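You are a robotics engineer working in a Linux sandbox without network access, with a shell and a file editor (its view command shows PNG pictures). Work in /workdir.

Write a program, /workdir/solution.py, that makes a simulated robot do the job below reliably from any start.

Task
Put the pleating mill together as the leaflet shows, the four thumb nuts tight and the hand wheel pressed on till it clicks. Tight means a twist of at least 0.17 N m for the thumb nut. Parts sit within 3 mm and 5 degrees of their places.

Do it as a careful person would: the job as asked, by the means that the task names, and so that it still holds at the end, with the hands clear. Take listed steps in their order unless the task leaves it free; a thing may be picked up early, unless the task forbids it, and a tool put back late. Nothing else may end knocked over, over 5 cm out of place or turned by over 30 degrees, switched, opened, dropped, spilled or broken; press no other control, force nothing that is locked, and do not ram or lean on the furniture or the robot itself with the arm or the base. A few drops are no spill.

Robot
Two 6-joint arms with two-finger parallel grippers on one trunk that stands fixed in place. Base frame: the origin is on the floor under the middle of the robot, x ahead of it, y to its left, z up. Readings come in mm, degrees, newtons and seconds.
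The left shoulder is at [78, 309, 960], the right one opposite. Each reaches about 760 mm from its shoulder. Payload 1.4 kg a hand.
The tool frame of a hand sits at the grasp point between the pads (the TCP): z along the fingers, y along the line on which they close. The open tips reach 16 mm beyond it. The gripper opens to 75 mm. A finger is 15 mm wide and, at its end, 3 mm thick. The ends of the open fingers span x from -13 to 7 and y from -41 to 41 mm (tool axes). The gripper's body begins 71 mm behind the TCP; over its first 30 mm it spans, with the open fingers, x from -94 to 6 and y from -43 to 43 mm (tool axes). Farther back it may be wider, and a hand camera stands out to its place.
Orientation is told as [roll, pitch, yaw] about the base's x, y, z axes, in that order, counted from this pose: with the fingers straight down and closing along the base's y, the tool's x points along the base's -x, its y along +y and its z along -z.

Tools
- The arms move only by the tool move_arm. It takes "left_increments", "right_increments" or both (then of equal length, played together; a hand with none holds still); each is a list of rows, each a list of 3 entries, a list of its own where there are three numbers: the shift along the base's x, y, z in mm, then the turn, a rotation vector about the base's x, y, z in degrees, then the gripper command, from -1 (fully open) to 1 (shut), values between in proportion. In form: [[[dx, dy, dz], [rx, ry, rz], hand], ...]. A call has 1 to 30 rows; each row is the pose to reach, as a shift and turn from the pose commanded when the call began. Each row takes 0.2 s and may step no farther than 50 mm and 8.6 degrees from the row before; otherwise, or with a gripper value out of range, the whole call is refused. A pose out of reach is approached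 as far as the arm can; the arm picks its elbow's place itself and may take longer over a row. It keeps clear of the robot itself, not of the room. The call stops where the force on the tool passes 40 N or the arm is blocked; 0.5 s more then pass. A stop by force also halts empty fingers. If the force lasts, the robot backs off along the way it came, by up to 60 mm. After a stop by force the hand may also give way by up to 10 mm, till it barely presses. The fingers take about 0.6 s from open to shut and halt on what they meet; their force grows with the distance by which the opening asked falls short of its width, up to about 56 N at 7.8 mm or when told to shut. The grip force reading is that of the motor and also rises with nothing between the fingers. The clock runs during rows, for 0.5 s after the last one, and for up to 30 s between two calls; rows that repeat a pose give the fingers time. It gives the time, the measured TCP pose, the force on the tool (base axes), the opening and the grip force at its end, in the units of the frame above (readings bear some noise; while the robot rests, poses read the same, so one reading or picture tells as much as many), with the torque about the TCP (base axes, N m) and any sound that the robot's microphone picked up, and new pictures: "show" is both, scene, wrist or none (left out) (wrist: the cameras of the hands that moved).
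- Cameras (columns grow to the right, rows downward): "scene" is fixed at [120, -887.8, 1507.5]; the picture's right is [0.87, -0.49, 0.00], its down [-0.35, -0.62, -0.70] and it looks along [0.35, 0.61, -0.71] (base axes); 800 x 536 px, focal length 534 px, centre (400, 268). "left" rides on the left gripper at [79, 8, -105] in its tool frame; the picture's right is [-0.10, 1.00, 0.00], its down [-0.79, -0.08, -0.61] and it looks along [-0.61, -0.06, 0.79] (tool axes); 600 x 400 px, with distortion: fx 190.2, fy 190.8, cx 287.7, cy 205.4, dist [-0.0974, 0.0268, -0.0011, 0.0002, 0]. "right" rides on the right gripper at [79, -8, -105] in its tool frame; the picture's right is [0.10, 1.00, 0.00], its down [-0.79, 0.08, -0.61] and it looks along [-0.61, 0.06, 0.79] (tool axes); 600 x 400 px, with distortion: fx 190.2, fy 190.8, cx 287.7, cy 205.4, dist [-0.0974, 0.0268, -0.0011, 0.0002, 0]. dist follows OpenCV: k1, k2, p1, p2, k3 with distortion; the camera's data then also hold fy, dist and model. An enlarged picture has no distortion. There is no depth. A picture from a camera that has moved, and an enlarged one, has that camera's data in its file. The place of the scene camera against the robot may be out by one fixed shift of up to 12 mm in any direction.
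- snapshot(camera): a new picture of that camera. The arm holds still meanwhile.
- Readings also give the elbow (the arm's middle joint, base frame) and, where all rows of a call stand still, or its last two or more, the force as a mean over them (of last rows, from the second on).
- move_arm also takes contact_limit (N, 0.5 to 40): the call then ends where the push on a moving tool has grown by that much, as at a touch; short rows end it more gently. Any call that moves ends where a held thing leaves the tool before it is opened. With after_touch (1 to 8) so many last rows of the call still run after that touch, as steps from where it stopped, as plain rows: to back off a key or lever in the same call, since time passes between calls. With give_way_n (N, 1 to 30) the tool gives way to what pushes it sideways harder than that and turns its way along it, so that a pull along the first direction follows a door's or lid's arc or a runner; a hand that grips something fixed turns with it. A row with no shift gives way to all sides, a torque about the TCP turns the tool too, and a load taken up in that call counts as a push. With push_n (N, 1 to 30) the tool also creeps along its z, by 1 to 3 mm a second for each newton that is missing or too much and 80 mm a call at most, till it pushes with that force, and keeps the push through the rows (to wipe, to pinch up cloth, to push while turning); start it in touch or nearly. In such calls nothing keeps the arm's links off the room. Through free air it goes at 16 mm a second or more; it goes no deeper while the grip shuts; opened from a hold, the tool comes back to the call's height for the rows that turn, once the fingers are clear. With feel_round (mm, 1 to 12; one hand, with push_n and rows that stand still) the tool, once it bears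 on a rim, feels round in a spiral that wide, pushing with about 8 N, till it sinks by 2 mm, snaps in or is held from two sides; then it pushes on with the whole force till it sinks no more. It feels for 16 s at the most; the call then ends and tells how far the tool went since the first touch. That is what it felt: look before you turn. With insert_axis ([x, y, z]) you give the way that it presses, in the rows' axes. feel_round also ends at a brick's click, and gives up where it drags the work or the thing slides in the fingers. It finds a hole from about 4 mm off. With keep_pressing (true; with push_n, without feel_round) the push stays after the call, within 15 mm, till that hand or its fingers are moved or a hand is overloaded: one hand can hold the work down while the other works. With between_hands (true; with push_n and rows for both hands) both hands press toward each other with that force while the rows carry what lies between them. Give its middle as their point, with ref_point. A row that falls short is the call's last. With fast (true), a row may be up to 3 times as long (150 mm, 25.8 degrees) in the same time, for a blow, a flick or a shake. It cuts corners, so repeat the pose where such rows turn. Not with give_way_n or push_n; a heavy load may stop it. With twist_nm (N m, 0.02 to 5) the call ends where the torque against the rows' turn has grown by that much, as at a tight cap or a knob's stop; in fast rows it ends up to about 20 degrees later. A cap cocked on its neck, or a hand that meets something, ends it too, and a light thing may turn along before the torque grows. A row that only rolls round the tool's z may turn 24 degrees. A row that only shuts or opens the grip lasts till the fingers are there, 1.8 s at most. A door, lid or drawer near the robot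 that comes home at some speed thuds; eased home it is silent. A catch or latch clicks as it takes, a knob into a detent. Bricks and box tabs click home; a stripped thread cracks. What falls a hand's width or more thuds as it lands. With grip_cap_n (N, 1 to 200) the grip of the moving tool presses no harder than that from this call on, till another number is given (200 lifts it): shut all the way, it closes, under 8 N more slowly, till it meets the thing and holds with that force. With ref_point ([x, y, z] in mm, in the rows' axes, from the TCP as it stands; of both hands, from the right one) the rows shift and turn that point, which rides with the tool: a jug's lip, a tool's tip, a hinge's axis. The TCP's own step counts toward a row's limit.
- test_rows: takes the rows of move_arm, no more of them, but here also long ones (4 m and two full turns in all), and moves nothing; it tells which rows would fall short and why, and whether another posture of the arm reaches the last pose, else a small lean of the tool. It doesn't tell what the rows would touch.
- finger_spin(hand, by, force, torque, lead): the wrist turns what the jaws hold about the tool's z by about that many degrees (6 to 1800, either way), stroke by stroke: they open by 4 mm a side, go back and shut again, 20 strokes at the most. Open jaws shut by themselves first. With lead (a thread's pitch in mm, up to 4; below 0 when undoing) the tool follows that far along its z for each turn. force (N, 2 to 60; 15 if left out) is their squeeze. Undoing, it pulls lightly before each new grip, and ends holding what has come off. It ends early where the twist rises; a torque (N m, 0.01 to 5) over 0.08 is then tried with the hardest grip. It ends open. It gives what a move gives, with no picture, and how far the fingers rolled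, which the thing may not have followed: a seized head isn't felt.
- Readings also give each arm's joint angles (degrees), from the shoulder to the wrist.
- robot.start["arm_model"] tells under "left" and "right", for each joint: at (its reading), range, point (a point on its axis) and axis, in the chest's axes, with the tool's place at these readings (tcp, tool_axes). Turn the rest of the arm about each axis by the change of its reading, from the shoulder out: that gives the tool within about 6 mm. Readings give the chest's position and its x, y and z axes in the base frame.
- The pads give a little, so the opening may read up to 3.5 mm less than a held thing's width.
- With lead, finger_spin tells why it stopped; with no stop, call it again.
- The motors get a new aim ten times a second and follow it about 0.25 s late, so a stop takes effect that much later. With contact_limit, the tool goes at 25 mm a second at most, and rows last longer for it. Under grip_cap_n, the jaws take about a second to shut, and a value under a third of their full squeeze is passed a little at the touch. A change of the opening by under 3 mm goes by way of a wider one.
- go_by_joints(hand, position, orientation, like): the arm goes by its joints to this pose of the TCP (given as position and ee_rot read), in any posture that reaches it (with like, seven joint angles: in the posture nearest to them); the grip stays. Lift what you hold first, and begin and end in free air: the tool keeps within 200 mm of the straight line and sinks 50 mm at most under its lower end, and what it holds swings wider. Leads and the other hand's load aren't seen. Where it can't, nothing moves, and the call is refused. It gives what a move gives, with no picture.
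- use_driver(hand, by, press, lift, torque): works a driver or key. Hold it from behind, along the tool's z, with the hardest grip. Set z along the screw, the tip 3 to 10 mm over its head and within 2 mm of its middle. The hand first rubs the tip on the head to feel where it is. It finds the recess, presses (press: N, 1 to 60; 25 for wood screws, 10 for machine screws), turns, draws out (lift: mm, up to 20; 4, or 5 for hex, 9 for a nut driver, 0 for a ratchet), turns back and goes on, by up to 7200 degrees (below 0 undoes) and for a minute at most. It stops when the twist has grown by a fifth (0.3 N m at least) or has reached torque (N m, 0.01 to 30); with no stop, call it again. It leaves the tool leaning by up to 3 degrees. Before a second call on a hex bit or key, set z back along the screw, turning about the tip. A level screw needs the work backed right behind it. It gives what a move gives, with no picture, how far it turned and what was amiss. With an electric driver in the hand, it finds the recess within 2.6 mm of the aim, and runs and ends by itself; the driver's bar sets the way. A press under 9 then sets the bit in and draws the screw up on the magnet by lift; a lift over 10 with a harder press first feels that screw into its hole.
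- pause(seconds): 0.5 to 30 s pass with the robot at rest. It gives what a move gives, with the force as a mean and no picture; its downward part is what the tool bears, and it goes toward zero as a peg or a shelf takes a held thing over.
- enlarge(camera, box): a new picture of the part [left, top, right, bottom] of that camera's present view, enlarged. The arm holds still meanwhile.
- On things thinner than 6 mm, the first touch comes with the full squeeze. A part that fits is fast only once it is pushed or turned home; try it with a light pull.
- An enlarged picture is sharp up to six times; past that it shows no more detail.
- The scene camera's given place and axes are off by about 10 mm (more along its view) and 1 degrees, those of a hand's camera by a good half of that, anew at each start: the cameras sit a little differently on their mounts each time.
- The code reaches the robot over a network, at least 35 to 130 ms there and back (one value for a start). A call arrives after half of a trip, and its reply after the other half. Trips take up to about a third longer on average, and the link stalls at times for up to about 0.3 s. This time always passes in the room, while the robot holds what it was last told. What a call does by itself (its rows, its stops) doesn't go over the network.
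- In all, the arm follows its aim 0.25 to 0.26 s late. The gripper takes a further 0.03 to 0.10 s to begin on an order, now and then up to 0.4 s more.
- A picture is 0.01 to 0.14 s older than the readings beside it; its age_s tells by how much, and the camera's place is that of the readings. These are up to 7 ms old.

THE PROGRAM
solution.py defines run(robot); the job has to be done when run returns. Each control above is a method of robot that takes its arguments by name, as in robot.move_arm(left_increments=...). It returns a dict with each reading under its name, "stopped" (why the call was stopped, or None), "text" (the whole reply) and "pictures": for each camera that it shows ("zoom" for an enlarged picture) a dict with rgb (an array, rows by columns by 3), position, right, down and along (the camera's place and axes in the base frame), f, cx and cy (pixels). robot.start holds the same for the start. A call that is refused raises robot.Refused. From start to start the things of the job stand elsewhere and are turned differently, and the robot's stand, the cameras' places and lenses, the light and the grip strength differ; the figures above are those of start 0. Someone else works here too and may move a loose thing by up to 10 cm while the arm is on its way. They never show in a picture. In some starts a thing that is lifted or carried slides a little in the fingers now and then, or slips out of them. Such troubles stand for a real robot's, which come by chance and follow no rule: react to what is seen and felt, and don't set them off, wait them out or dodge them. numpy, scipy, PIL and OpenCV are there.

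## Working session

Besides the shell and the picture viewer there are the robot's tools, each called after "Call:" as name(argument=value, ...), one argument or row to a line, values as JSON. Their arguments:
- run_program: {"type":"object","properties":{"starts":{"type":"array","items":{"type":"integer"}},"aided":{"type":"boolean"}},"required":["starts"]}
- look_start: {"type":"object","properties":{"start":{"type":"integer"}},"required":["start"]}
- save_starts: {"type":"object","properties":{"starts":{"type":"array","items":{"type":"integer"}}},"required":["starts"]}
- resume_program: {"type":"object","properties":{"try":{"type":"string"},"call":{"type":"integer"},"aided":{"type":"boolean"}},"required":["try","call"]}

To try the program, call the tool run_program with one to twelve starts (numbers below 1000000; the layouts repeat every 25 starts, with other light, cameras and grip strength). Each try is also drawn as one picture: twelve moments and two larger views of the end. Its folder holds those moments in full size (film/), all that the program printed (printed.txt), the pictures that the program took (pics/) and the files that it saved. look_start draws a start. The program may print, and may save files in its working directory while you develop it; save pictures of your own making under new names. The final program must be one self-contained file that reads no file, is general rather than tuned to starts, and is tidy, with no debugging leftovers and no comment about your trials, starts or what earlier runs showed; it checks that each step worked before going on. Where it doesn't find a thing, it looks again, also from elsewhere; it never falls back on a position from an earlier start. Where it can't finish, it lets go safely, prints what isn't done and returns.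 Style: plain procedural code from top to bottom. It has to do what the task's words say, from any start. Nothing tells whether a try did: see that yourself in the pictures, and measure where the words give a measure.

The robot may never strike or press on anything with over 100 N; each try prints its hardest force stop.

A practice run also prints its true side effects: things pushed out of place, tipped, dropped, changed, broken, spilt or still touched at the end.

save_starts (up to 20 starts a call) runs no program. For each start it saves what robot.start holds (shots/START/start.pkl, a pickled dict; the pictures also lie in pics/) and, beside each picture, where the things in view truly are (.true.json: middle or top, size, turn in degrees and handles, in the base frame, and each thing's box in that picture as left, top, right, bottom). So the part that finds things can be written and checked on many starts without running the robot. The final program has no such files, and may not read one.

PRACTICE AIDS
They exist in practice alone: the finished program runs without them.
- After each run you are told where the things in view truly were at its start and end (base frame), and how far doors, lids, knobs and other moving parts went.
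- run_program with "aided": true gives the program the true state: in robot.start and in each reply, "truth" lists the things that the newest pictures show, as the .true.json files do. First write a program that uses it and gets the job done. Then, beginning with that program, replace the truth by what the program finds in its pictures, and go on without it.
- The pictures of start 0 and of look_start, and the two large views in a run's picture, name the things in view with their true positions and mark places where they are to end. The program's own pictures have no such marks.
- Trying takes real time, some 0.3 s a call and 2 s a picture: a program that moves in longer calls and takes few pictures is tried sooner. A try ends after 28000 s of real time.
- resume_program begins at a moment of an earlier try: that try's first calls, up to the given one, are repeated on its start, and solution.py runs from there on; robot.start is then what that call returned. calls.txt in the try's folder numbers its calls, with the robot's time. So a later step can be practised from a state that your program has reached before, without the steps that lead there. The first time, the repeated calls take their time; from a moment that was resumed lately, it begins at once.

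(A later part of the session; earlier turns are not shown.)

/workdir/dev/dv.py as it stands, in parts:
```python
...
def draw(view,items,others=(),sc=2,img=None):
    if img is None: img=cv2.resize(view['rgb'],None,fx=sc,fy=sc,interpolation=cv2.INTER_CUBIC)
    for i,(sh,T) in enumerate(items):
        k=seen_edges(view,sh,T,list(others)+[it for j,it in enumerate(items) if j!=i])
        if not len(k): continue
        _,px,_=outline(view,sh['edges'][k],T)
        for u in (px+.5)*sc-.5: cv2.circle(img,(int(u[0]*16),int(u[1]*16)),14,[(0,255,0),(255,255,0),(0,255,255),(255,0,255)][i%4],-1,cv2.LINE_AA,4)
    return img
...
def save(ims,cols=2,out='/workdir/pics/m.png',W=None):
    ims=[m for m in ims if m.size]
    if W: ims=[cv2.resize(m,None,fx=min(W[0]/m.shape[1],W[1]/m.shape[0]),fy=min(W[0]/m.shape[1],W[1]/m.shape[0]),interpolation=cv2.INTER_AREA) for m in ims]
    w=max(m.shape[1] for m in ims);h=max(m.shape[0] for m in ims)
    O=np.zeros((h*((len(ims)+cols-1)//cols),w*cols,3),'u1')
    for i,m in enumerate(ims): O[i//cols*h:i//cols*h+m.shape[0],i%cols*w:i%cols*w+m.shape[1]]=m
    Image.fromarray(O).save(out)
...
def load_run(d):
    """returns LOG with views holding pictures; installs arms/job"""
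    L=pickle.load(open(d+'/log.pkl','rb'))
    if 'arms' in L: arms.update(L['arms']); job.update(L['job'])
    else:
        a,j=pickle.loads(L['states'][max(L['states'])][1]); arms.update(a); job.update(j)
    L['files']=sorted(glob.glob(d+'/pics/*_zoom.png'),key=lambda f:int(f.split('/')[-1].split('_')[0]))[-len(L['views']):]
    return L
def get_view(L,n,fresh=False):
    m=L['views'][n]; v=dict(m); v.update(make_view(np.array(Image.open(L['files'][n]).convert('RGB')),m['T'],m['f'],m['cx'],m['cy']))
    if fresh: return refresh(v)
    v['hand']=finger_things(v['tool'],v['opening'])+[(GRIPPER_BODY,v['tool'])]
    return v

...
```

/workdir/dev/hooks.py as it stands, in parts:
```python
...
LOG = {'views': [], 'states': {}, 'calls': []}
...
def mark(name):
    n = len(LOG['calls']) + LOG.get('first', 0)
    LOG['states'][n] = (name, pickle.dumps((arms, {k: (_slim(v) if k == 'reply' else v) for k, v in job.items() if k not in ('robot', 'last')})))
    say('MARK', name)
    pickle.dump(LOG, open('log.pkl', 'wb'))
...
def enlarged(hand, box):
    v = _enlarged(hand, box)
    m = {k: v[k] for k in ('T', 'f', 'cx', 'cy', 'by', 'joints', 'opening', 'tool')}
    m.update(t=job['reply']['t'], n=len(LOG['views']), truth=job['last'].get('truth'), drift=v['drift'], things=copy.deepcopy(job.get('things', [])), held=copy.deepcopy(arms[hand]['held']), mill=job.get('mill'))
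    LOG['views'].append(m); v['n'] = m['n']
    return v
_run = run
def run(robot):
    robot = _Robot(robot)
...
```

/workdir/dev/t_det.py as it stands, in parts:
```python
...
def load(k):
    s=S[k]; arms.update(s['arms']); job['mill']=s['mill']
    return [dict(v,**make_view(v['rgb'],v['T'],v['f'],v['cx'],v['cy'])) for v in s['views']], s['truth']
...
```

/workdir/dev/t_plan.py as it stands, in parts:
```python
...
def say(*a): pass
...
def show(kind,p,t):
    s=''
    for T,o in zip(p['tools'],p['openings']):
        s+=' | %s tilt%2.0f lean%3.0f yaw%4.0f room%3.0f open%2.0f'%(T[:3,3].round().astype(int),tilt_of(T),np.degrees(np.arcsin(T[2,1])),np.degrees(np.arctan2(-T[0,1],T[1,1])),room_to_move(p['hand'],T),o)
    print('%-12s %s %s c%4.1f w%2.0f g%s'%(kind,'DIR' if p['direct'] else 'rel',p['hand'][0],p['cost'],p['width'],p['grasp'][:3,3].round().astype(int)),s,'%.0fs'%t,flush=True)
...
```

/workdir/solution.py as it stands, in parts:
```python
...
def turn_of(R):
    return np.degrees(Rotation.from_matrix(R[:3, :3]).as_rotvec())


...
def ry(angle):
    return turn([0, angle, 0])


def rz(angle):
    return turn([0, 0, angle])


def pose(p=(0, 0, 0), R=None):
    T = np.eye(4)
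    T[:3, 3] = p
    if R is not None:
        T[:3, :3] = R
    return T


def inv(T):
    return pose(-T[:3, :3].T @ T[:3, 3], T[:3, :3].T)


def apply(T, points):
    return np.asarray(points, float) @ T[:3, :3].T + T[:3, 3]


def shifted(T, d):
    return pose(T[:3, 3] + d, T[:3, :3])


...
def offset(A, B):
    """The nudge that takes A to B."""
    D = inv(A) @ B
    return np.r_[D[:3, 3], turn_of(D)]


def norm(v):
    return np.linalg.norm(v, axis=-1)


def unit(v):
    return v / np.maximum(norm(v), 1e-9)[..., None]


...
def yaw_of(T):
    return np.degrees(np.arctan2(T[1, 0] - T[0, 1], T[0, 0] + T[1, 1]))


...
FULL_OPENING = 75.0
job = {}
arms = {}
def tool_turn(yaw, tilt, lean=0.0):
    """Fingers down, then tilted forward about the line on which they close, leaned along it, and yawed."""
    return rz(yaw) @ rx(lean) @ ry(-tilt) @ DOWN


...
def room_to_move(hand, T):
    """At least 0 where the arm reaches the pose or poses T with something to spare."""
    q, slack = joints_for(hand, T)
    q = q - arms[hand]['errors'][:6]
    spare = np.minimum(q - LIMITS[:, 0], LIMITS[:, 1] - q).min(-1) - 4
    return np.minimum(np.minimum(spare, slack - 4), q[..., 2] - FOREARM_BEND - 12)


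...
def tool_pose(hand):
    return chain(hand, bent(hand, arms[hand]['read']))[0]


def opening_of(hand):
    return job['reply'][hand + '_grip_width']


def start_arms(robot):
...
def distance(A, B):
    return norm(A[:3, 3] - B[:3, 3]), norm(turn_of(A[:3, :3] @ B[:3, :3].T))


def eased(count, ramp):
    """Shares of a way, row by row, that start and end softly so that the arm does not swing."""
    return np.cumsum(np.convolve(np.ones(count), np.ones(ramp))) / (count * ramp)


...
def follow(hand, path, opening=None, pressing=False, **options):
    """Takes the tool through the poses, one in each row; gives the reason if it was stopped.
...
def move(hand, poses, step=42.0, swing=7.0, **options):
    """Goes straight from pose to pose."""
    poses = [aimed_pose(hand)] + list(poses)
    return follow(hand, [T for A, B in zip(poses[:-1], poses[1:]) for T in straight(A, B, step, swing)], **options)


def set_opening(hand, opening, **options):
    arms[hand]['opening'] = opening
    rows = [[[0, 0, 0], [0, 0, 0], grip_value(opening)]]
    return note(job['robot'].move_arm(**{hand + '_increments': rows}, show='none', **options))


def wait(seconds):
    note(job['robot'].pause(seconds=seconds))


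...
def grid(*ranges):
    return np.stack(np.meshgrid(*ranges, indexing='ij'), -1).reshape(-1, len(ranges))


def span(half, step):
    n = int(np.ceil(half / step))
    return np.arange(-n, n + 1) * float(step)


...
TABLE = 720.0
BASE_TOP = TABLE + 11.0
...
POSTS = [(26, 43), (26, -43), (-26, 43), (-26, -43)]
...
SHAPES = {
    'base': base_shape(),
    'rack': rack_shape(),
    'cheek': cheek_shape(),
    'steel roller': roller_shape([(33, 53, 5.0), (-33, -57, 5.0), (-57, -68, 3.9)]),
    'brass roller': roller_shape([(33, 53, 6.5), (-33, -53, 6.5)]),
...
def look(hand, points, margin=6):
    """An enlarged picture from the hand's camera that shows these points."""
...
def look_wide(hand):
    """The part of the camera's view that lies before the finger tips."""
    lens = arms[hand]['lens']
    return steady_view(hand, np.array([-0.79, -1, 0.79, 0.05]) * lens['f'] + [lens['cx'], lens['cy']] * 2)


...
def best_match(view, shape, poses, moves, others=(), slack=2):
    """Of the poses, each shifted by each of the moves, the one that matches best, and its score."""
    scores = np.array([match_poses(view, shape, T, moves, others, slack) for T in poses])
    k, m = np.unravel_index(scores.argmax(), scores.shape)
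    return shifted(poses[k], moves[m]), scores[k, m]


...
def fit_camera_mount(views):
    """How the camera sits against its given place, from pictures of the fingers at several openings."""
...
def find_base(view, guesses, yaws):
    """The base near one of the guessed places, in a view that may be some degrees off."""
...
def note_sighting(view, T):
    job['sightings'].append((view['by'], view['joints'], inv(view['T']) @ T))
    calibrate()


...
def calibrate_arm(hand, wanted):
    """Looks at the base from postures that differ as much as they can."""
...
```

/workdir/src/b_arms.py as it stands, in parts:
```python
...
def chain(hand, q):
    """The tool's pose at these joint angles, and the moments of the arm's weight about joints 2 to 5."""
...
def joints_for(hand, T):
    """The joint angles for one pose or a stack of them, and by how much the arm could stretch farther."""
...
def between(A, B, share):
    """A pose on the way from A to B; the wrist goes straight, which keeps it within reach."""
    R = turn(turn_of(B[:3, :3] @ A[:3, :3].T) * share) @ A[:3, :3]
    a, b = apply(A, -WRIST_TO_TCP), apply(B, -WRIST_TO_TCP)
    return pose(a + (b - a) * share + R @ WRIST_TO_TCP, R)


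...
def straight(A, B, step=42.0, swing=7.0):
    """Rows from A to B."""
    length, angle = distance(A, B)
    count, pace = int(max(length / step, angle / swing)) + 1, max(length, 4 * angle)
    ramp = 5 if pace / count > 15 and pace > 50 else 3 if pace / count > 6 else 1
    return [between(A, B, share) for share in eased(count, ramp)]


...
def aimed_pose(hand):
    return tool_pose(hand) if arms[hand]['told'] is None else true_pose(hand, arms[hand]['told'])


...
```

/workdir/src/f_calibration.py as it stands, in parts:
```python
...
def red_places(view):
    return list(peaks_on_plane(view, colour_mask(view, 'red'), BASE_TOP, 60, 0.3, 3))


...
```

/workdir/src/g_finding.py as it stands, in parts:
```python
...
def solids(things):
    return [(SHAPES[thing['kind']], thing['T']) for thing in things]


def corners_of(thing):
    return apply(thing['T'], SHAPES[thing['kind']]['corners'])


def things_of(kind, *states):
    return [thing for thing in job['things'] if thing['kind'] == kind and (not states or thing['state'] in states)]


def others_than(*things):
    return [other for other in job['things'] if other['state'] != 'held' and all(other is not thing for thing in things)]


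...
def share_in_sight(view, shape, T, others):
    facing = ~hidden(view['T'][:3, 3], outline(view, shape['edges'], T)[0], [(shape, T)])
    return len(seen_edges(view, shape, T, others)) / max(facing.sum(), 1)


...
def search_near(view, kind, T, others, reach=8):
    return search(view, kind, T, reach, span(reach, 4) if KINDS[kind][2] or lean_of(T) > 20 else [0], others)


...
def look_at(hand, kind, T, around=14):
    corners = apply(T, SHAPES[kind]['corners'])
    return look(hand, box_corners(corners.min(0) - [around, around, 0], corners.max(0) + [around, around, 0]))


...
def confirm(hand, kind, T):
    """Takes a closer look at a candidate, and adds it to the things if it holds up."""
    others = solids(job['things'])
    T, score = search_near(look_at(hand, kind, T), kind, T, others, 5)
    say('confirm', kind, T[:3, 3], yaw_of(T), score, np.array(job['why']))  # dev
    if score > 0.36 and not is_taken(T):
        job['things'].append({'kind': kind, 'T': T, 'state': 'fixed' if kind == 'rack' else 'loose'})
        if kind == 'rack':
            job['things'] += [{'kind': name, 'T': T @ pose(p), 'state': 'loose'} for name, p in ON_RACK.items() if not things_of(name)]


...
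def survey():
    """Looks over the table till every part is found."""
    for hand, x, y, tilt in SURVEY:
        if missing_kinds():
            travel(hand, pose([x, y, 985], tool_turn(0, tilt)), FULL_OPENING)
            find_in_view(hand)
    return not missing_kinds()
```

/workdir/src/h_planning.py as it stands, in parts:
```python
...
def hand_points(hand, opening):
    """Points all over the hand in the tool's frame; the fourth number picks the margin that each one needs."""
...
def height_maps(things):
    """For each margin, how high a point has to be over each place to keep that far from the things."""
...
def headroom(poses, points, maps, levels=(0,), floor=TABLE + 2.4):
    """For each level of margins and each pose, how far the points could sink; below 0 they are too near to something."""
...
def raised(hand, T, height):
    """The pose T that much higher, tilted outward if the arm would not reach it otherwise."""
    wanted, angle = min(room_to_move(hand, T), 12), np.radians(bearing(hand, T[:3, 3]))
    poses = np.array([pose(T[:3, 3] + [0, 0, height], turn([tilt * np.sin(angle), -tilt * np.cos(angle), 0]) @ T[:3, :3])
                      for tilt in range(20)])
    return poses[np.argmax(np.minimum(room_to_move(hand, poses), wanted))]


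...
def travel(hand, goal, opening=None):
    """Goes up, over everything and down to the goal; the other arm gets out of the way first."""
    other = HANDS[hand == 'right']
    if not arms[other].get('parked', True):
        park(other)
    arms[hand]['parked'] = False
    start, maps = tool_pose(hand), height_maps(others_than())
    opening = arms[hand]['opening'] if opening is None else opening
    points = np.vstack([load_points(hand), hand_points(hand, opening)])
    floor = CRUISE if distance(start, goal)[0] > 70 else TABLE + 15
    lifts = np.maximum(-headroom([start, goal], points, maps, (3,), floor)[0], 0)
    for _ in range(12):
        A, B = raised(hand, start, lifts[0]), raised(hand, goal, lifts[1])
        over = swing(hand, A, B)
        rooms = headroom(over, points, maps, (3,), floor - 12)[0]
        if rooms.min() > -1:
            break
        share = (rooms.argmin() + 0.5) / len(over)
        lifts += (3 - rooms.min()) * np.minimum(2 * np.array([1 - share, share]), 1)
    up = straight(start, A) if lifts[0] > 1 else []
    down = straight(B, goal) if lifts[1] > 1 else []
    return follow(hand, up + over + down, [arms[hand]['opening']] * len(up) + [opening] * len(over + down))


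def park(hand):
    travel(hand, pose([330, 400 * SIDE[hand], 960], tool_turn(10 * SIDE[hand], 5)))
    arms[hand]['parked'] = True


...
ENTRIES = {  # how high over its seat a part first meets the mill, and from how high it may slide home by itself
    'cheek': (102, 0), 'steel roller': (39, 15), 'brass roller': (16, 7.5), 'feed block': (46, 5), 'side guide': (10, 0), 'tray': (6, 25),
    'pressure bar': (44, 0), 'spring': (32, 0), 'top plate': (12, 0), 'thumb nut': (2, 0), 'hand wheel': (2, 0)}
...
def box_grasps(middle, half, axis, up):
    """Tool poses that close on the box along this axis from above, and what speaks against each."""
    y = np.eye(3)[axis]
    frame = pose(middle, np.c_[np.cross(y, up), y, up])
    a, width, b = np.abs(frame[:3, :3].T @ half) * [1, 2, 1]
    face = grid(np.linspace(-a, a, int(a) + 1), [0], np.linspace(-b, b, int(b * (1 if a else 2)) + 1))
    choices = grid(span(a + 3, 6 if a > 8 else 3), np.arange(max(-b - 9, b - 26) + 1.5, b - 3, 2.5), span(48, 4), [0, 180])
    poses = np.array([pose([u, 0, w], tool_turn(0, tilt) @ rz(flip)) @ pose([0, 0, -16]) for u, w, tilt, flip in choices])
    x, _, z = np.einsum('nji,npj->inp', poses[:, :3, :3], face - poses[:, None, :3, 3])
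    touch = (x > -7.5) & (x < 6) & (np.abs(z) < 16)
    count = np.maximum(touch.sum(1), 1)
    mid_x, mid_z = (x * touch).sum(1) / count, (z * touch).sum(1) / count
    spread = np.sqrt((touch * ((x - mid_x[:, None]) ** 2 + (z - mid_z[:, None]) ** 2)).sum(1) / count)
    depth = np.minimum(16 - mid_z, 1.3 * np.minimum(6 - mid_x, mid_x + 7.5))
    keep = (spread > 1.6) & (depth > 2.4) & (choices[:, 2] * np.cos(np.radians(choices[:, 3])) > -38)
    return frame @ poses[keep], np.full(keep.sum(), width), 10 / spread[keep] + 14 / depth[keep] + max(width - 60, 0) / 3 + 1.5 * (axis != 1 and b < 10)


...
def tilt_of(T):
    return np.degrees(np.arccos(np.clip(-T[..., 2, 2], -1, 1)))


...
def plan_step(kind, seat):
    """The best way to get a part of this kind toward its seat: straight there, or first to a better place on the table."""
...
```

```bash
cd /workdir
sed -i 's|max(width - 60, 0) / 3 + 1.5 \* (axis != 1 and b < 10)|max(width - 60, 0) / 2 + 1.5 * (axis == 0 and 0 < b < 10)|' src/h_planning.py
cat > src/i_handling.py <<'E'
# ---------------------------------------------------------------- picking up and putting down

def settle(hand, T, tolerance=0.8):
    """Goes to the pose, and corrects what the soft joints leave over."""
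    for _ in range(3):
        stopped = move(hand, [T])
        if stopped or distance(tool_pose(hand), T)[0] < tolerance:
            return stopped
    return None


def let_arm_rest(hand):
    if room_to_move(hand, tool_pose(hand)) < 45:
        wait(0.7)


def forget(thing):
    say('forget', thing['kind'], thing['T'][:3, 3])  # dev
    job['things'] = [other for other in job['things'] if other is not thing]


def recheck(view, thing, reach):
    """Brings a loose part's pose up to date, or forgets the part if it is gone. Gives how far it lay from where it was expected."""
    others, before = solids(others_than(thing)), thing['T']
    if share_in_sight(view, SHAPES[thing['kind']], before, others) < 0.5:
        return 0
    T, score = search_near(view, thing['kind'], before, others, reach)
    say('recheck', thing['kind'], offset(before, T), score, np.array(job['why']))  # dev
    if score < 0.27:
        forget(thing)
        return np.inf
    thing['T'] = T
    return norm(corners_of(thing) - apply(before, SHAPES[thing['kind']]['corners'])).max()


def is_clear(hand, T, opening, things):
    return room_to_move(hand, T) > -3 and headroom(T, hand_points(hand, opening), height_maps(things), floor=TABLE)[0, 0] > -1


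def way_out(T):
    """The steepest direction along the pads."""
    return unit(np.array([0, 0, 1]) - T[2, 1] * T[:3, 1])


def is_holding(hand):
    return arms[hand]['held'] is not None and -5 < opening_of(hand) - arms[hand]['held']['width'] < 4


def held_solid(hand):
    held = arms[hand]['held']
    return SHAPES[held['kind']], tool_pose(hand) @ held['grip']


def fit_held(hand, views, wide):
    """Finds how the part sits between the pads; gives the share of its edges that were seen where they should be."""
    held, tool = arms[hand]['held'], views[0]['tool']
    shape, T, others = SHAPES[held['kind']], tool @ held['grip'], solids(others_than())
    R = np.kron(np.eye(2), held['grip'][:3, :3])
    stiffness = R.T @ np.diag(1 / np.square([3, 0.4, 3, 1, 5, 1] if wide else [0.7, 0.2, 0.7, 0.3, 1, 0.3])) @ R
    if wide:
        poses = [tool @ pose([0, 0, 6], ry(angle)) @ pose([0, 0, -6]) @ held['grip'] for angle in span(wide, 3)]
        moves = grid(span(wide, 1.0), [0], span(wide, 1.0)) @ tool[:3, :3].T
        T, _ = best_match(views[0], shape, poses, moves, others, slack=3)
    T, share, _ = fit_shape(views, shape, T, stiffness, others, (7, 6, 5, 4, 3, 2.5, 2, 2), tool @ held['grip'])
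    say('held', offset(inv(held['grip']), inv(T) @ tool), share)  # dev
    if share > 0.25:
        held['grip'] = inv(tool) @ T
    return share


def look_at_held(hand):
    shape, T = held_solid(hand)
    return look_at(hand, arms[hand]['held']['kind'], T, 8)


def pick(plan):
    """Takes up the part as planned. Gives False where things are not as expected, so that it is planned anew."""
    hand, thing, opening = plan['hand'], plan['thing'], plan['openings'][0]
    relative = inv(thing['T']) @ plan['tools'][0]
    if travel(hand, raised(hand, plan['tools'][0], 50), opening):
        return False
    let_arm_rest(hand)
    view = look_at(hand, thing['kind'], thing['T'], 40)
    if recheck(view, thing, 12) > 14:
        return False
    for other in others_than(thing):
        if other['state'] == 'loose' and norm(other['T'][:2, 3] - thing['T'][:2, 3]) < 70:
            recheck(view, other, 12)
    T = thing['T'] @ relative
    if not is_clear(hand, T, opening, others_than(thing)):
        return False
    clear = corners_of(thing)[:, 2].max() - T[2, 3] + 20
    if move(hand, [raised(hand, shifted(T, 10 * way_out(T)), max(clear - 10, 0))]):
        return False
    if recheck(look_at(hand, thing['kind'], thing['T']), thing, 4) > 6:
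        return False
    T = thing['T'] @ relative
    stopped = settle(hand, raised(hand, shifted(T, 10 * way_out(T)), max(clear - 10, 0)), 1.0) or settle(hand, T, 1.2)
    say('at grasp', offset(T, tool_pose(hand)), job['reply'][hand + '_force'])  # dev
    if not stopped:
        set_opening(hand, plan['width'] - (4 if thing['kind'] == 'tray' else 11))
        grip = inv(plan['grasp']) if plan.get('askew') else inv(tool_pose(hand)) @ T @ inv(plan['grasp'])
        grip = pose(grip[:3, 3] * [1, 0, 1] + inv(plan['grasp'])[:3, 3] * [0, 1, 0], plan['grasp'][:3, :3].T)
        arms[hand]['held'] = thing
        thing.update(state='held', grip=grip, width=plan['width'])
        say('shut', opening_of(hand), job['reply'][hand + '_grasp_force'])  # dev
    if stopped or not is_holding(hand):
        let_go(hand, opening, 'loose')
        return False
    move(hand, [raised(hand, tool_pose(hand), 25)])
    return is_holding(hand) and fit_held(hand, [look_at_held(hand)], 4) > 0.25


def let_go(hand, opening, state):
    """Opens the fingers and takes them up and away."""
    thing, T = arms[hand]['held'], tool_pose(hand)
    if thing is not None:
        thing.update(T=T @ thing['grip'], state=state)
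    arms[hand].update(held=None, told=None)
    set_opening(hand, opening)
    T = shifted(tool_pose(hand), 12 * way_out(T))
    move(hand, [T, raised(hand, T, 25)], step=12)


def put_down(hand, T, opening):
    """Sets the held part down on the table in the pose T."""
    held = arms[hand]['held']
    if travel(hand, raised(hand, T @ inv(held['grip']), 30)) or not is_holding(hand):
        return False
    fit_held(hand, [look_at_held(hand)], 4)
    goal = T @ inv(held['grip'])
    move(hand, [shifted(goal, [0, 0, 5])])
    settle(hand, goal, 1.2)
    let_go(hand, opening, 'loose')
    held.update(T=pose([*held['T'][:2, 3], T[2, 3]], T[:3, :3]), relays=held.get('relays', 0) + 1)
    return True


# ---------------------------------------------------------------- putting parts into the mill

def sight(hand, seat, mill, wide):
    """Looks at the held part and the mill together; gives the mill's pose as it appears from here."""
    shape, T = held_solid(hand)
    entry = shifted(mill @ seat, [0, 0, ENTRIES[arms[hand]['held']['kind']][0] - 12])
    views = [look(hand, np.vstack([apply(T, shape['corners']), apply(entry, shape['corners'])]), 10)]
    if wide:
        views.append(look(hand, np.vstack([apply(mill, SHAPES['base']['corners']), apply(T, shape['corners'])])))
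    others = [(shape, T)] + [(SHAPES[thing['kind']], mill @ thing['seat']) for thing in job['things'] if thing['state'] == 'placed']
    before = mill  # dev
    if wide:
        mill = fit_shape(views[1:], SHAPES['base'], mill, [4, 4, 4, 0.7, 0.7, 0.7], others, (9, 7, 6, 5, 4, 3, 2))[0]
    spread = [2, 2, 2, 0.4, 0.4, 0.4] if wide else [0.8, 0.8, 0.5, 0.05, 0.05, 0.1]
    mill, share, count = fit_shape(views, SHAPES['base'], mill, spread, others, (6, 5, 4, 3, 2.5, 2, 2))
    say('mill', offset(before, mill), share, count)  # dev
    fit_held(hand, views[:1], 4 if wide else 0)
    return mill


def line_up(hand, seat, mill, height, tolerance):
    """Brings the held part over its seat at this height, by sight."""
    held = arms[hand]['held']
    for _ in range(5):
        if move(hand, [mill @ shifted(seat, [0, 0, height]) @ inv(held['grip'])]) or not is_holding(hand):
            return None
        mill = sight(hand, seat, mill, False)
        error = offset(mill @ shifted(seat, [0, 0, height]), tool_pose(hand) @ held['grip'])
        say('line up', error)  # dev
        if norm(error[:2]) < tolerance and abs(error[2]) < 1.5 and norm(error[3:]) < 0.7:
            break
    return mill


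def lower(hand, line, start, end, pace):
    """Lowers the held part along the line; gives the height that it has come to."""
    grip = arms[hand]['held']['grip']
    heights = start + (end - start) * eased(int((start - end) / pace) + 1, 2)
    follow(hand, [shifted(line, height * line[:3, 2]) @ inv(grip) for height in heights], pressing=True)
    error = offset(line, tool_pose(hand) @ grip)
    say('lower', end, error, job['reply'][hand + '_force'])  # dev
    return error[2]


def insert(hand, seat, drop, opening):
    """Lowers the held part into its seat, and lets go drop above it."""
    held = arms[hand]['held']
    entry = ENTRIES[held['kind']][0]
    if travel(hand, job['mill'] @ shifted(seat, [0, 0, max(entry, drop) + 10]) @ inv(held['grip'])) or not is_holding(hand):
        return False
    let_arm_rest(hand)
    mill = sight(hand, seat, job['mill'], True)
    for attempt in range(4):
        mill = line_up(hand, seat, mill, max(entry, drop) + 3, 0.4)
        if mill is None:
            return False
        height = max(entry, drop) + 3
        for end in (entry - 5, entry - 14, entry - 35, entry - 60, 8, -1):
            end = max(end, drop - 1)
            if end < height - 1:
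                reached, height = lower(hand, mill @ seat, height, end, 2 if height > entry - 6 else 4), end
                if reached > end + 3.5:
                    break
        sight(hand, seat, mill, False)  # dev
        if reached < drop + 2.5:
            let_go(hand, opening, 'placed')
            held.update(seat=seat, T=job['mill'] @ seat)
            return True
    return False
E
cat > src/z_run.py <<'E'
# ---------------------------------------------------------------- the job

STEPS = ([('cheek', (0, y, 0)) for y in (43, -43)] + [('steel roller', (0, 0, 23.7)), ('brass roller', (0, 0, 49.1)), ('feed block', (-44, 0, 0))]
         + [('side guide', (-44, y, 36)) for y in (23, -23)] + [('tray', (46.5, 0, 0))] + [('pressure bar', (0, y, 58)) for y in (43, -43)]
         + [('spring', (x, y, 70)) for x, y in POSTS] + [('top plate', (0, 0, 90))] + [('thumb nut', (x, y, 100)) for x, y in POSTS]
         + [('hand wheel', (0, -66, 23.7))])


def look_at_fingers(hand):
    lens = arms[hand]['lens']
    return enlarged(hand, np.array([-0.62, -0.29, 0.62, 0.54]) * lens['f'] + [lens['cx'], lens['cy']] * 2)


def get_ready():
    """Finds how the cameras sit, where the mill stands and how the arms err."""
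    job.update(sightings=[], things=[])
    for hand, T in (('left', pose([330, 400, 960], tool_turn(10, 5))), ('right', pose([420, -110, 990], tool_turn(8, 15)))):
        views = [look_at_fingers(hand)]
        move(hand, [T], opening=22)
        error, share = fit_camera_mount(views + [look_at_fingers(hand)])
        say('mount', hand, error, share)  # dev
        arms[hand]['mount error'] = arms[hand]['errors'][10:16] = error
    set_opening('right', FULL_OPENING)
    view = look_wide('right')
    T, share = find_base(view, red_places(view), span(42, 6))
    say('base', T[:3, 3], turn_of(T), share)  # dev
    job['mill'] = pose([T[0, 3], T[1, 3], BASE_TOP], rz(yaw_of(T)))
    note_sighting(view, T)
    calibrate_arm('right', 5)
    park('right')
    calibrate_arm('left', 5)
    arms['left']['parked'] = False
    job['things'] = [{'kind': 'base', 'T': job['mill'], 'state': 'fixed'}]
    say('mill', job['mill'][:3, 3], yaw_of(job['mill']), arms['right']['errors'], arms['left']['errors'], job['misses'].std(0))  # dev


def do_step(kind, seat):
    for attempt in range(6):
        if not things_of(kind, 'loose'):
            survey()
        plan = plan_step(kind, seat)
        if plan is None:
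            return False
        hand = plan['hand']
        say('PLAN', kind, hand, plan['direct'], plan['cost'], plan['width'], plan['grasp'][:3, 3], [(T[:3, 3], round(tilt_of(T)), round(room_to_move(hand, T))) for T in plan['tools']], plan['openings'])  # dev
        if not pick(plan):
            if arms[hand]['held'] is not None:
                return False
            continue
        T = plan['tools'][1] @ inv(plan['grasp'])
        if not plan['direct']:
            if not put_down(hand, T, plan['openings'][1]):
                return False
            continue
        T = inv(job['mill']) @ T
        return insert(hand, pose(seat[:3, 3], T[:3, :3]), T[2, 3] - seat[2, 3], plan['openings'][1])
    return False


def assemble():
    for kind, p in STEPS[job['done']:]:
        mark(kind)  # dev
        if job['done'] >= STOP: return  # dev
        if not do_step(kind, pose(p)):
            print('Not done:', kind)
            return
        job['done'] += 1


def run(robot):
    start_arms(robot)
    get_ready()
    survey()
    job['done'] = 0
    assemble()
E
cat > build.py <<'E'
"""python build.py [final] [stop=N] [from=RUNDIR:CALL] [extra dev files...] -> solution.py"""
import glob, sys, re, pickle, zlib, base64
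final = 'final' in sys.argv
opts = dict(a.split('=') for a in sys.argv[1:] if '=' in a)
text = '\n\n'.join(open(f).read().strip('\n') + '\n' for f in sorted(glob.glob('/workdir/src/[a-z]_*.py')))
if final:
    text = ''.join(l for l in text.splitlines(True) if not l.rstrip().endswith('# dev'))
else:
    text += '\nSTOP = %s\ndef resumed(): assemble()\n' % opts.get('stop', 99)
    for f in sys.argv[1:]:
        if '=' not in f: text += '\n\n' + open(f).read()
    if 'from' in opts:
        d, n = opts['from'].split(':')
        L = pickle.load(open(glob.glob('/workdir/runs/%s*/log.pkl' % d)[0], 'rb'))
        print({k: v[0] for k, v in L['states'].items()})
        text += '\nRESUME = (%d, %r)\n' % (int(n), base64.b64encode(zlib.compress(L['states'][int(n)][1])))
    text += open('/workdir/dev/hooks.py').read()
compile(text, 'solution.py', 'exec')
open('/workdir/solution.py', 'w').write(text)
print(len(text.splitlines()), 'lines')
E
python - <<'E'
s=open('/workdir/dev/hooks.py').read()
s=s.replace("""    LOG['states'][n] = (name, pickle.dumps((arms, {k:""","""    slim = {h: dict({k: v for k, v in a.items() if k != 'skin'}, lens=dict(a['lens'], rgb=np.zeros((400, 600, 0), 'u1'))) for h, a in arms.items()}
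    LOG['states'][n] = (name, pickle.dumps((slim, {k:""")
s=s.replace("things=copy.deepcopy(job.get('things', [])), held=copy.deepcopy(arms[hand]['held']), mill=job.get('mill'))","things=copy.deepcopy(job.get('things', [])), held=copy.deepcopy(arms[hand]['held']), mill=job.get('mill'), fits=[])")
s=s.replace("_run = run\n","""_fit_shape = fit_shape
def fit_shape(views, shape, T, *a, **k):
    r = _fit_shape(views, shape, T, *a, **k)
    name = [n for n, s in SHAPES.items() if s is shape]
    for v in views:
        if name and 'n' in v: LOG['views'][v['n']]['fits'].append((name[0], r[0], r[1], T))
    return r
_run = run
""")
open('/workdir/dev/hooks.py','w').write(s)
E
python build.py stop=2
```

```text
1756 lines
```

Call:
run_program(
  starts=[27],
)

```text
start 27: the program ran to its end; ended at 220 s after 144 calls; force stops 0; side effects: none; picture: runs/015_start27/film.png
truly, at the start (base frame, mm): steel roller middle [556.0, -385.0, 743.0], turned 9.0 degrees; brass roller middle [612.0, -373.0, 745.0], turned 4.0 degrees; slotted cheek middle [357.0, -249.0, 749.0], turned -86.0 degrees; pressure bar middle [346.0, -162.0, 726.0], turned 47.0 degrees; side guide middle [626.0, -6.0, 728.0], turned 20.0 degrees; slotted cheek middle [393.0, -62.0, 749.0], turned 60.0 degrees; pressure bar middle [703.0, -88.0, 726.0], turned 16.0 degrees; side guide middle [477.0, 208.0, 728.0], turned -123.0 degrees; feed block middle [479.0, 35.0, 738.0], turned -139.0 degrees; catch tray middle [602.0, -589.0, 731.0], turned 78.0 degrees; top plate middle [410.0, -562.0, 732.0], turned -28.0 degrees; die spring middle [455.0, -36.0, 730.0], turned 98.0 degrees; die spring middle [527.0, 102.0, 730.0], turned 115.0 degrees; die spring middle [382.0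, 5.0, 730.0], turned 175.0 degrees; die spring middle [340.0, 88.0, 730.0], turned -164.0 degrees; hand wheel middle [493.0, -382.0, 747.0], turned 115.0 degrees
truly, at the end (base frame, mm): steel roller middle [556.0, -385.0, 743.0], turned 9.0 degrees; brass roller middle [612.0, -373.0, 745.0], turned 4.0 degrees; slotted cheek middle [506.0, -137.0, 761.0], turned -90.0 degrees; pressure bar middle [346.0, -162.0, 726.0], turned 47.0 degrees; side guide middle [626.0, -6.0, 728.0], turned 20.0 degrees; slotted cheek middle [505.0, -223.0, 761.0], turned 90.0 degrees; pressure bar middle [703.0, -88.0, 726.0], turned 16.0 degrees; side guide middle [477.0, 208.0, 728.0], turned -123.0 degrees; feed block middle [479.0, 35.0, 738.0], turned -139.0 degrees; catch tray middle [602.0, -589.0, 731.0], turned 78.0 degrees; top plate middle [410.0, -562.0, 732.0], turned -28.0 degrees; die spring middle [455.0, -36.0, 730.0], turned 98.0 degrees; die spring middle [527.0, 102.0, 730.0], turned 115.0 degrees; die spring middle [382.0, 5.0, 730.0], turned 175.0 degrees; die spring middle [340.0, 88.0, 730.0], turned -164.0 degrees; hand wheel middle [493.0, -382.0, 747.0], turned 115.0 degrees
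wall 396 cpu 55 views 61
```

```bash
cd /workdir; cut -c1-220 runs/015_start27/say.txt | grep -v sighting
```

```text
   4 c3 v2 mount left [-7.39 -1.25  0.29 -0.6  -0.1  -0.15] 0.84
   7 c6 v4 mount right [-14.49  -4.4   10.62   0.71   0.21   0.35] 0.90
   9 c8 v5 base [ 520.27 -176.06  739.07] [-1.09 -2.43  2.61] 0.61
  92 c45 v17 mill [ 507.87 -180.86  731.  ] -0.38 [ -1.4   -0.84   0.38   1.69  -2.04   1.96   0.05  -0.03   0.38  -0.53 -12.94  -4.09  10.72   0.78   0.27   0.32   1.26   1.69  -0.12] [-0.56 -0.02  0.78  5.86 -0.74 -3.4
 101 c48 v18 candidate rack [ 560.89 -376.72  720.13] 0.43
 101 c49 v19 confirm rack [ 557.2  -376.87  720.36] 3.14 0.42 [0.42 0.81 0.99]
 101 c49 v19 candidate spring [457.8  -37.39 720.  ] 0.44
 101 c50 v20 confirm spring [457.75 -37.57 720.1 ] -0.00 0.43 [0.43 0.95 1.  ]
 101 c50 v20 candidate side guide [627.84  -8.87 719.86] 0.67
 101 c51 v21 confirm side guide [627.9   -8.48 719.61] 109.71 0.57 [0.57 1.   1.  ]
 101 c51 v21 candidate pressure bar [703.97 -90.89 719.92] 0.66
 101 c52 v22 confirm pressure bar [704.64 -90.22 719.34] 105.34 0.58 [0.58 1.   1.  ]
 101 c52 v22 candidate feed block [482.43  33.95 719.75] 0.69
 101 c53 v23 confirm feed block [482.81  34.37 718.89] 130.22 0.75 [0.75 0.97 1.  ]
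 101 c53 v23 candidate thumb nut [547.58 -67.17 719.98] 0.75
 101 c54 v24 confirm thumb nut [547.51 -67.36 720.02] -0.00 0.41 [0.41 1.   1.  ]
 110 c56 v25 candidate tray [ 599.03 -592.11  719.84] 0.61
 110 c57 v26 confirm tray [ 598.29 -592.58  719.28] 167.83 0.50 [0.5 1.  1. ]
 110 c57 v26 candidate thumb nut [ 624.59 -486.5   719.98] 0.76
 110 c58 v27 confirm thumb nut [ 624.22 -487.31  720.04] 0.00 0.44 [0.45 1.   1.  ]
 116 c60 v28 candidate top plate [ 406.7  -564.71  720.29] 0.79
 116 c61 v29 confirm top plate [ 406.77 -564.93  720.19] 62.02 0.81 [0.81 1.   1.  ]
 116 c61 v29 candidate thumb nut [ 400.52 -320.55  719.99] 0.80
 116 c62 v30 confirm thumb nut [ 400.64 -320.69  719.95] 0.00 0.43 [0.43 1.   1.  ]
 116 c62 v30 candidate thumb nut [ 359.66 -404.78  720.15] 0.74
 116 c63 v31 confirm thumb nut [ 359.54 -405.02  720.27] 0.00 0.46 [0.46 1.   1.  ]
 122 c65 v32 candidate spring [531.92 104.14 719.95] 0.77
 122 c66 v33 confirm spring [530.57 102.65 720.12] -0.00 0.68 [0.68 1.   1.  ]
 122 c66 v33 candidate spring [385.84   6.67 720.08] 0.75
 122 c67 v34 confirm spring [385.52   5.73 720.16] 0.00 0.40 [0.4 1.  1. ]
 122 c67 v34 candidate pressure bar [ 349.23 -161.22  719.64] 0.83
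 122 c68 v35 confirm pressure bar [ 349.2  -161.62  719.24] 136.67 0.75 [0.75 1.   1.  ]
 122 c68 v35 candidate cheek [ 359.59 -247.82  719.58] 0.58
 122 c69 v36 confirm cheek [ 359.82 -248.83  717.99] 4.31 0.54 [0.59 1.   0.92]
 122 c69 v36 candidate cheek [396.55 -60.82 719.73] 0.48
 122 c70 v37 confirm cheek [396.42 -61.01 719.18] 149.27 0.51 [0.57 1.   0.89]
 132 c73 v38 candidate spring [335.41  88.9  720.11] 0.76
 132 c74 v39 confirm spring [335.28  88.76 720.23] 0.00 0.50 [0.5 1.  1. ]
 132 c74 v39 candidate side guide [472.76 206.58 719.89] 0.78
 132 c75 v40 confirm side guide [472.73 206.29 719.71] 146.27 0.56 [0.56 1.   1.  ]
 132 c75 v40 MARK cheek
 132 c75 v40 PLAN cheek right True 4.09 18.00 [12.53  0.   49.15] [(array([ 347.33, -249.82,  767.14]), 12, 77), (array([ 495.63, -137.78,  780.15]), 12, 69)] [np.float64(38.0), np.float64(26.0)]
 143 c78 v41 recheck cheek [-0.4   2.59 -0.07  0.12 -0.04  0.4 ] 0.58 [0.67 1.   0.87]
 145 c80 v42 recheck cheek [-0.15 -0.16 -0.27 -0.05  0.04 -0.31] 0.54 [0.6  1.   0.91]
 149 c84 v42 at grasp [ 0.78  0.64  0.62  0.08  0.1  -0.13] [-1.0, -0.4, 1.4]
 150 c85 v42 shut 17.70 52.80
 151 c87 v43 held [-1.17 -0.05  1.43 -0.05 -0.69 -0.07] 0.50
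 157 c91 v45 mill [-0.41  0.84  0.55 -0.01 -0.02  0.14] 0.59 567
 157 c91 v45 held [ 1.59 -0.32 -1.53 -0.29  0.07 -0.16] 0.62
 158 c93 v46 mill [ 0.26  0.33  0.44 -0.   -0.01 -0.01] 0.63 137
 158 c93 v46 held [-0.04 -0.02  0.07 -0.07  0.03  0.08] 0.62
 158 c93 v46 line up [ 1.43  1.29 -1.71  0.42 -0.22  0.13]
 159 c95 v47 mill [ 0.04 -0.71  0.14  0.   -0.01 -0.02] 0.64 148
 159 c95 v47 held [ 0.02  0.02 -0.06 -0.02 -0.04 -0.01] 0.64
 159 c95 v47 line up [-2.88 -1.35  1.28 -0.27  0.64 -0.01]
 160 c97 v48 mill [-0.02 -0.12 -0.19  0.    0.   -0.01] 0.63 138
 160 c97 v48 held [-0.01 -0.02  0.05 -0.03  0.03 -0.  ] 0.63
 160 c97 v48 line up [ 1.75  0.65  0.7   0.21 -0.27  0.05]
 161 c99 v49 mill [-0.2   0.48 -0.11 -0.   -0.   -0.01] 0.64 139
 161 c99 v49 held [-0.02  0.04  0.    0.03 -0.02  0.01] 0.62
 161 c99 v49 line up [ 0.34 -0.11  0.96 -0.01  0.02 -0.05]
 163 c100 v49 lower 97 [-0.6   0.38 97.93 -0.01  0.17 -0.06] [1.0, -0.3, -0.3]
 165 c101 v49 lower 88 [-0.6   0.48 88.43 -0.11  0.17 -0.03] [1.1, -1.0, -0.7]
 167 c102 v49 lower 67 [-0.97  0.98 66.74 -0.11  0.36 -0.13] [0.2, -0.6, -0.4]
 169 c103 v49 lower 42 [-1.01  0.48 41.29 -0.1   0.16 -0.13] [2.7, 1.2, -2.0]
 172 c104 v49 lower 8 [-1.03  0.17 10.01 -0.2   0.54 -0.11] [-3.4, -1.1, -0.6]
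 173 c105 v49 lower -1 [-1.34  1.34  0.89 -0.11  0.45 -0.13] [-0.8, -0.6, -0.9]
 173 c106 v50 mill [ 0.11 -0.7  -0.54  0.01  0.01  0.  ] 0.58 184
 173 c106 v50 held [ 0.13 -0.01  0.07  0.03 -0.11 -0.02] 0.60
 177 c108 v50 MARK cheek
 177 c108 v50 PLAN cheek right True 3.76 18.00 [-16.32   0.    49.46] [(array([382.4 , -52.8 , 768.66]), 4, 85), (array([ 491.27, -223.75,  780.46]), 4, 63)] [np.float64(38.0), np.float64(26.0)]
 182 c110 v51 recheck cheek [ 0.43 -2.07  0.33 -0.26  0.03  0.41] 0.55 [0.67 1.   0.82]
 182 c110 v51 recheck spring [0.22 2.44 0.23 0.   0.01 0.  ] 0.64 [0.64 1.   1.  ]
 184 c112 v52 recheck cheek [ 0.26 -0.12  0.47 -0.04 -0.16  0.  ] 0.50 [0.57 1.   0.88]
 189 c118 v52 at grasp [ 0.81  0.46  0.32 -0.11  0.16 -0.32] [1.7, 1.4, 0.4]
 190 c119 v52 shut 17.80 53.10
 192 c121 v53 held [-0.74 -0.05  0.59 -0.   -0.07 -0.08] 0.42
 198 c125 v55 mill [-0.79 -0.44 -0.24  0.1   0.13  0.15] 0.58 534
 198 c125 v55 held [ 0.4  -0.17 -0.36 -0.08  0.27 -0.26] 0.65
 200 c127 v56 mill [ 0.07 -0.77  0.31  0.   -0.01 -0.01] 0.59 171
 200 c127 v56 held [-0.05  0.01  0.06  0.01 -0.   -0.02] 0.63
 200 c127 v56 line up [-2.28  0.83 -0.06  0.2   0.07 -0.07]
 200 c129 v57 mill [-0.18 -0.13 -0.22 -0.    0.   -0.01] 0.60 169
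 200 c129 v57 held [-0.04  0.06  0.09  0.02  0.05 -0.02] 0.63
 200 c129 v57 line up [-0.95  0.21  1.38  0.21  0.12 -0.11]
 202 c131 v58 mill [-0.56  1.6   0.   -0.   -0.01  0.02] 0.58 185
 202 c131 v58 held [-0.01 -0.02 -0.02 -0.   -0.04 -0.01] 0.64
 202 c131 v58 line up [ 2.87 -1.01  0.04 -0.2  -0.41  0.18]
 203 c133 v59 mill [ 0.41  0.3   0.27  0.   -0.    0.02] 0.59 178
 203 c133 v59 held [ 0.    0.03  0.05  0.01  0.04 -0.04] 0.63
 203 c133 v59 line up [-0.87 -0.67  0.5   0.04  0.25 -0.25]
 204 c135 v60 mill [-0.26  0.35 -0.11  0.   -0.    0.04] 0.60 167
 204 c135 v60 held [-0.    0.01 -0.02 -0.    0.   -0.01] 0.63
 204 c135 v60 line up [ 0.08 -0.48 -0.37 -0.03  0.09  0.05]
 206 c136 v60 lower 97 [-0.56  0.52 95.22  0.   -0.14 -0.11] [-0.7, 0.0, -1.5]
 208 c137 v60 lower 88 [ 0.8   0.79 89.66  0.01 -0.43 -0.11] [-1.0, -0.1, -0.3]
 210 c138 v60 lower 67 [-0.04  0.77 66.36  0.01 -0.43 -0.11] [1.3, -1.5, -1.1]
 212 c139 v60 lower 42 [ 0.08  0.93 42.47 -0.08 -0.62 -0.11] [-0.2, -0.2, -0.5]
 214 c140 v60 lower 8 [-0.09  0.48  8.21 -0.09 -0.42 -0.11] [1.0, -0.1, -0.3]
 216 c141 v60 lower -1 [ 0.23  0.52 -0.8  -0.1  -0.41 -0.21] [-0.2, 0.0, -0.2]
 216 c142 v61 mill [ 0.41  0.27 -0.39  0.    0.   -0.  ] 0.57 166
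 216 c142 v61 held [-0.16 -0.    0.03 -0.    0.04  0.02] 0.66
 220 c144 v61 MARK steel roller
```

```bash
cd /workdir; cat > dev/show.py <<'E'
"""python dev/show.py RUN n n n ... [raw] : views with the last fits drawn (v numbers as in say.txt, i.e. 1-based)"""
exec(open('/workdir/dev/dv.py').read())
d=glob.glob('/workdir/runs/%s*'%sys.argv[1])[0]; L=load_run(d); ims=[]
for a in sys.argv[2:]:
    if not a.isdigit(): continue
    v=get_view(L,int(a)-1); last={}
    for name,T,s,T0 in v.get('fits',[]): last[name]=T
    img=draw(v,[] if 'raw' in sys.argv else [(SHAPES[k],T) for k,T in last.items()],sc=2)
    cv2.putText(img,a,(8,40),0,1.3,(255,0,0),3); ims.append(img)
n=len(ims); save(ims,1 if n==1 else 2 if n<=4 else 3,W=(1000,660) if n==1 else (660,440) if n<=4 else (480,320))
E
python dev/show.py 015 43 45 49 50
```

```text
(no output)
```

View /workdir/pics/m.png

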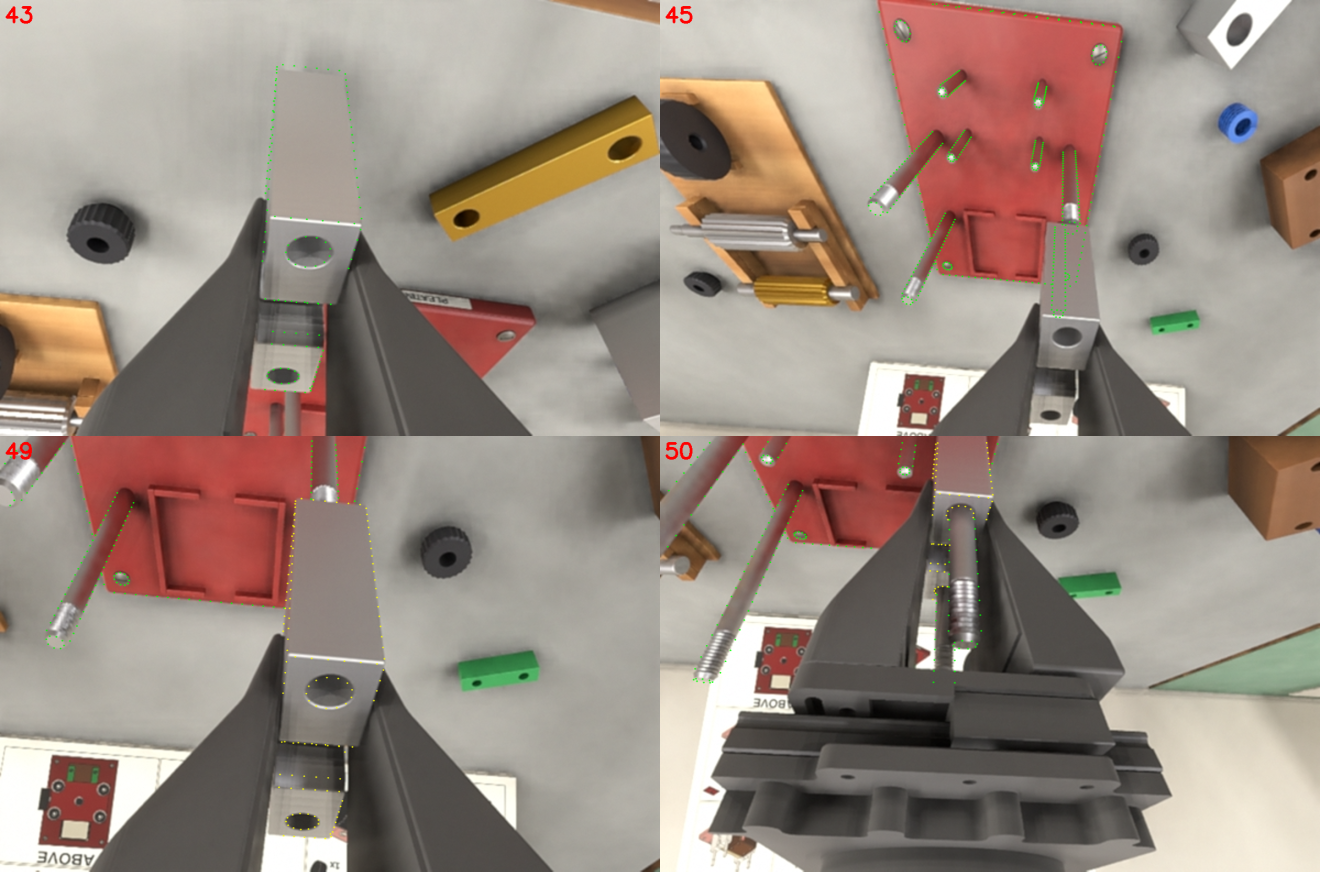

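```bash
cd /workdir; python - <<'E'
s=open('src/i_handling.py').read()
a=s.index('def settle'); b=s.index('def let_arm_rest')
s=s[:a]+'''def come_down(hand, T):
    """Comes to T from above and always from the same side, so that friction and play act the same way each time.

    What they leave over is kept as the arm's bias, and made up for in the next move of this kind."""
    arm, goal = arms[hand], arms[hand]['bias'] @ T
    above = chain(hand, joints_for(hand, raised(hand, goal, 7))[0] + [0.55, 0, 0, 0, 0.5, 0.5])[0]
    stopped = follow(hand, straight(aimed_pose(hand), above) + [above] + [between(above, goal, share) for share in eased(3, 2)], pressing=True)
    arm['bias'] = np.eye(4) if stopped else goal @ inv(tool_pose(hand))
    return stopped


def sink(hand, poses, pace, **options):
    """Goes on down from there through the poses."""
    return move(hand, [arms[hand]['bias'] @ T for T in poses], pace, pressing=True, **options)


'''+s[b:]
a=s.index("    clear = corners_of(thing)"); b=s.index("    say('at grasp'")
s=s[:a]+'''    near = shifted(T, 10 * way_out(T))
    above = inv(thing['T']) @ raised(hand, near, max(corners_of(thing)[:, 2].max() + 19 - near[2, 3], 1))
    near = inv(thing['T']) @ near
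    if come_down(hand, thing['T'] @ above) or recheck(look_at(hand, thing['kind'], thing['T']), thing, 4) > 6:
        return False
    if distance(tool_pose(hand), thing['T'] @ above)[0] > 0.8 and come_down(hand, thing['T'] @ above):
        return False
    T = thing['T'] @ relative
    stopped = sink(hand, [thing['T'] @ near, T], 6)
'''+s[b:]
s=s.replace("""    move(hand, [shifted(goal, [0, 0, 5])])
    settle(hand, goal, 1.2)
""","""    come_down(hand, shifted(goal, [0, 0, 6]))
    sink(hand, [goal], 2.5)
    say('put', offset(goal, tool_pose(hand)))  # dev
""")
s=s.replace("if move(hand, [mill @ shifted(seat, [0, 0, height]) @ inv(held['grip'])]) or not is_holding(hand):","if come_down(hand, mill @ shifted(seat, [0, 0, height]) @ inv(held['grip'])) or not is_holding(hand):")
a=s.index('def lower'); b=s.index('def insert')
s=s[:a]+'''def lower(hand, line, height, pace, **options):
    """Lowers the held part along the line to this height; gives the height that it has come to."""
    grip = arms[hand]['held']['grip']
    sink(hand, [shifted(line, height * line[:3, 2]) @ inv(grip)], pace, **options)
    error = offset(line, tool_pose(hand) @ grip)
    say('lower', height, error, job['reply'][hand + '_force'])  # dev
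    return error[2]


'''+s[b:]
a=s.index("        height = max(entry, drop) + 3\n"); b=s.index("        sight(hand, seat, mill, False)  # dev")
s=s[:a]+'''        height = max(entry - 6, drop - 1)
        reached = lower(hand, mill @ seat, height, 2)
        if reached < height + 3 and height > drop - 1:
            reached = lower(hand, mill @ seat, drop - 1, 4.5, contact_limit=20)
'''+s[b:]
s=s.replace("""            let_go(hand, opening, 'placed')
""","""            let_go(hand, opening, 'placed')
            look_at(hand, held['kind'], held['T'], 30)  # dev
""")
open('src/i_handling.py','w').write(s)
s=open('src/h_planning.py').read()
s=s.replace("    arms[hand]['parked'] = False\n","    arms[hand].update(parked=False, bias=np.eye(4), told=None)\n")
open('src/h_planning.py','w').write(s)
s=open('src/g_finding.py').read()
s=s.replace("search_near(look_at(hand, kind, T), kind, T, others, 5)","search_near(look_at(hand, kind, T, 28), kind, T, others, 5)")
open('src/g_finding.py','w').write(s)
E
tail -3 runs/015_start27/calls.txt | cut -c1-200; python build.py from=015:144 stop=9
```

```text
142 215.9 s enlarge
143 217.0 s move_arm
144 219.5 s move_arm
{75: 'cheek', 108: 'cheek', 144: 'steel roller'}
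1765 lines
```

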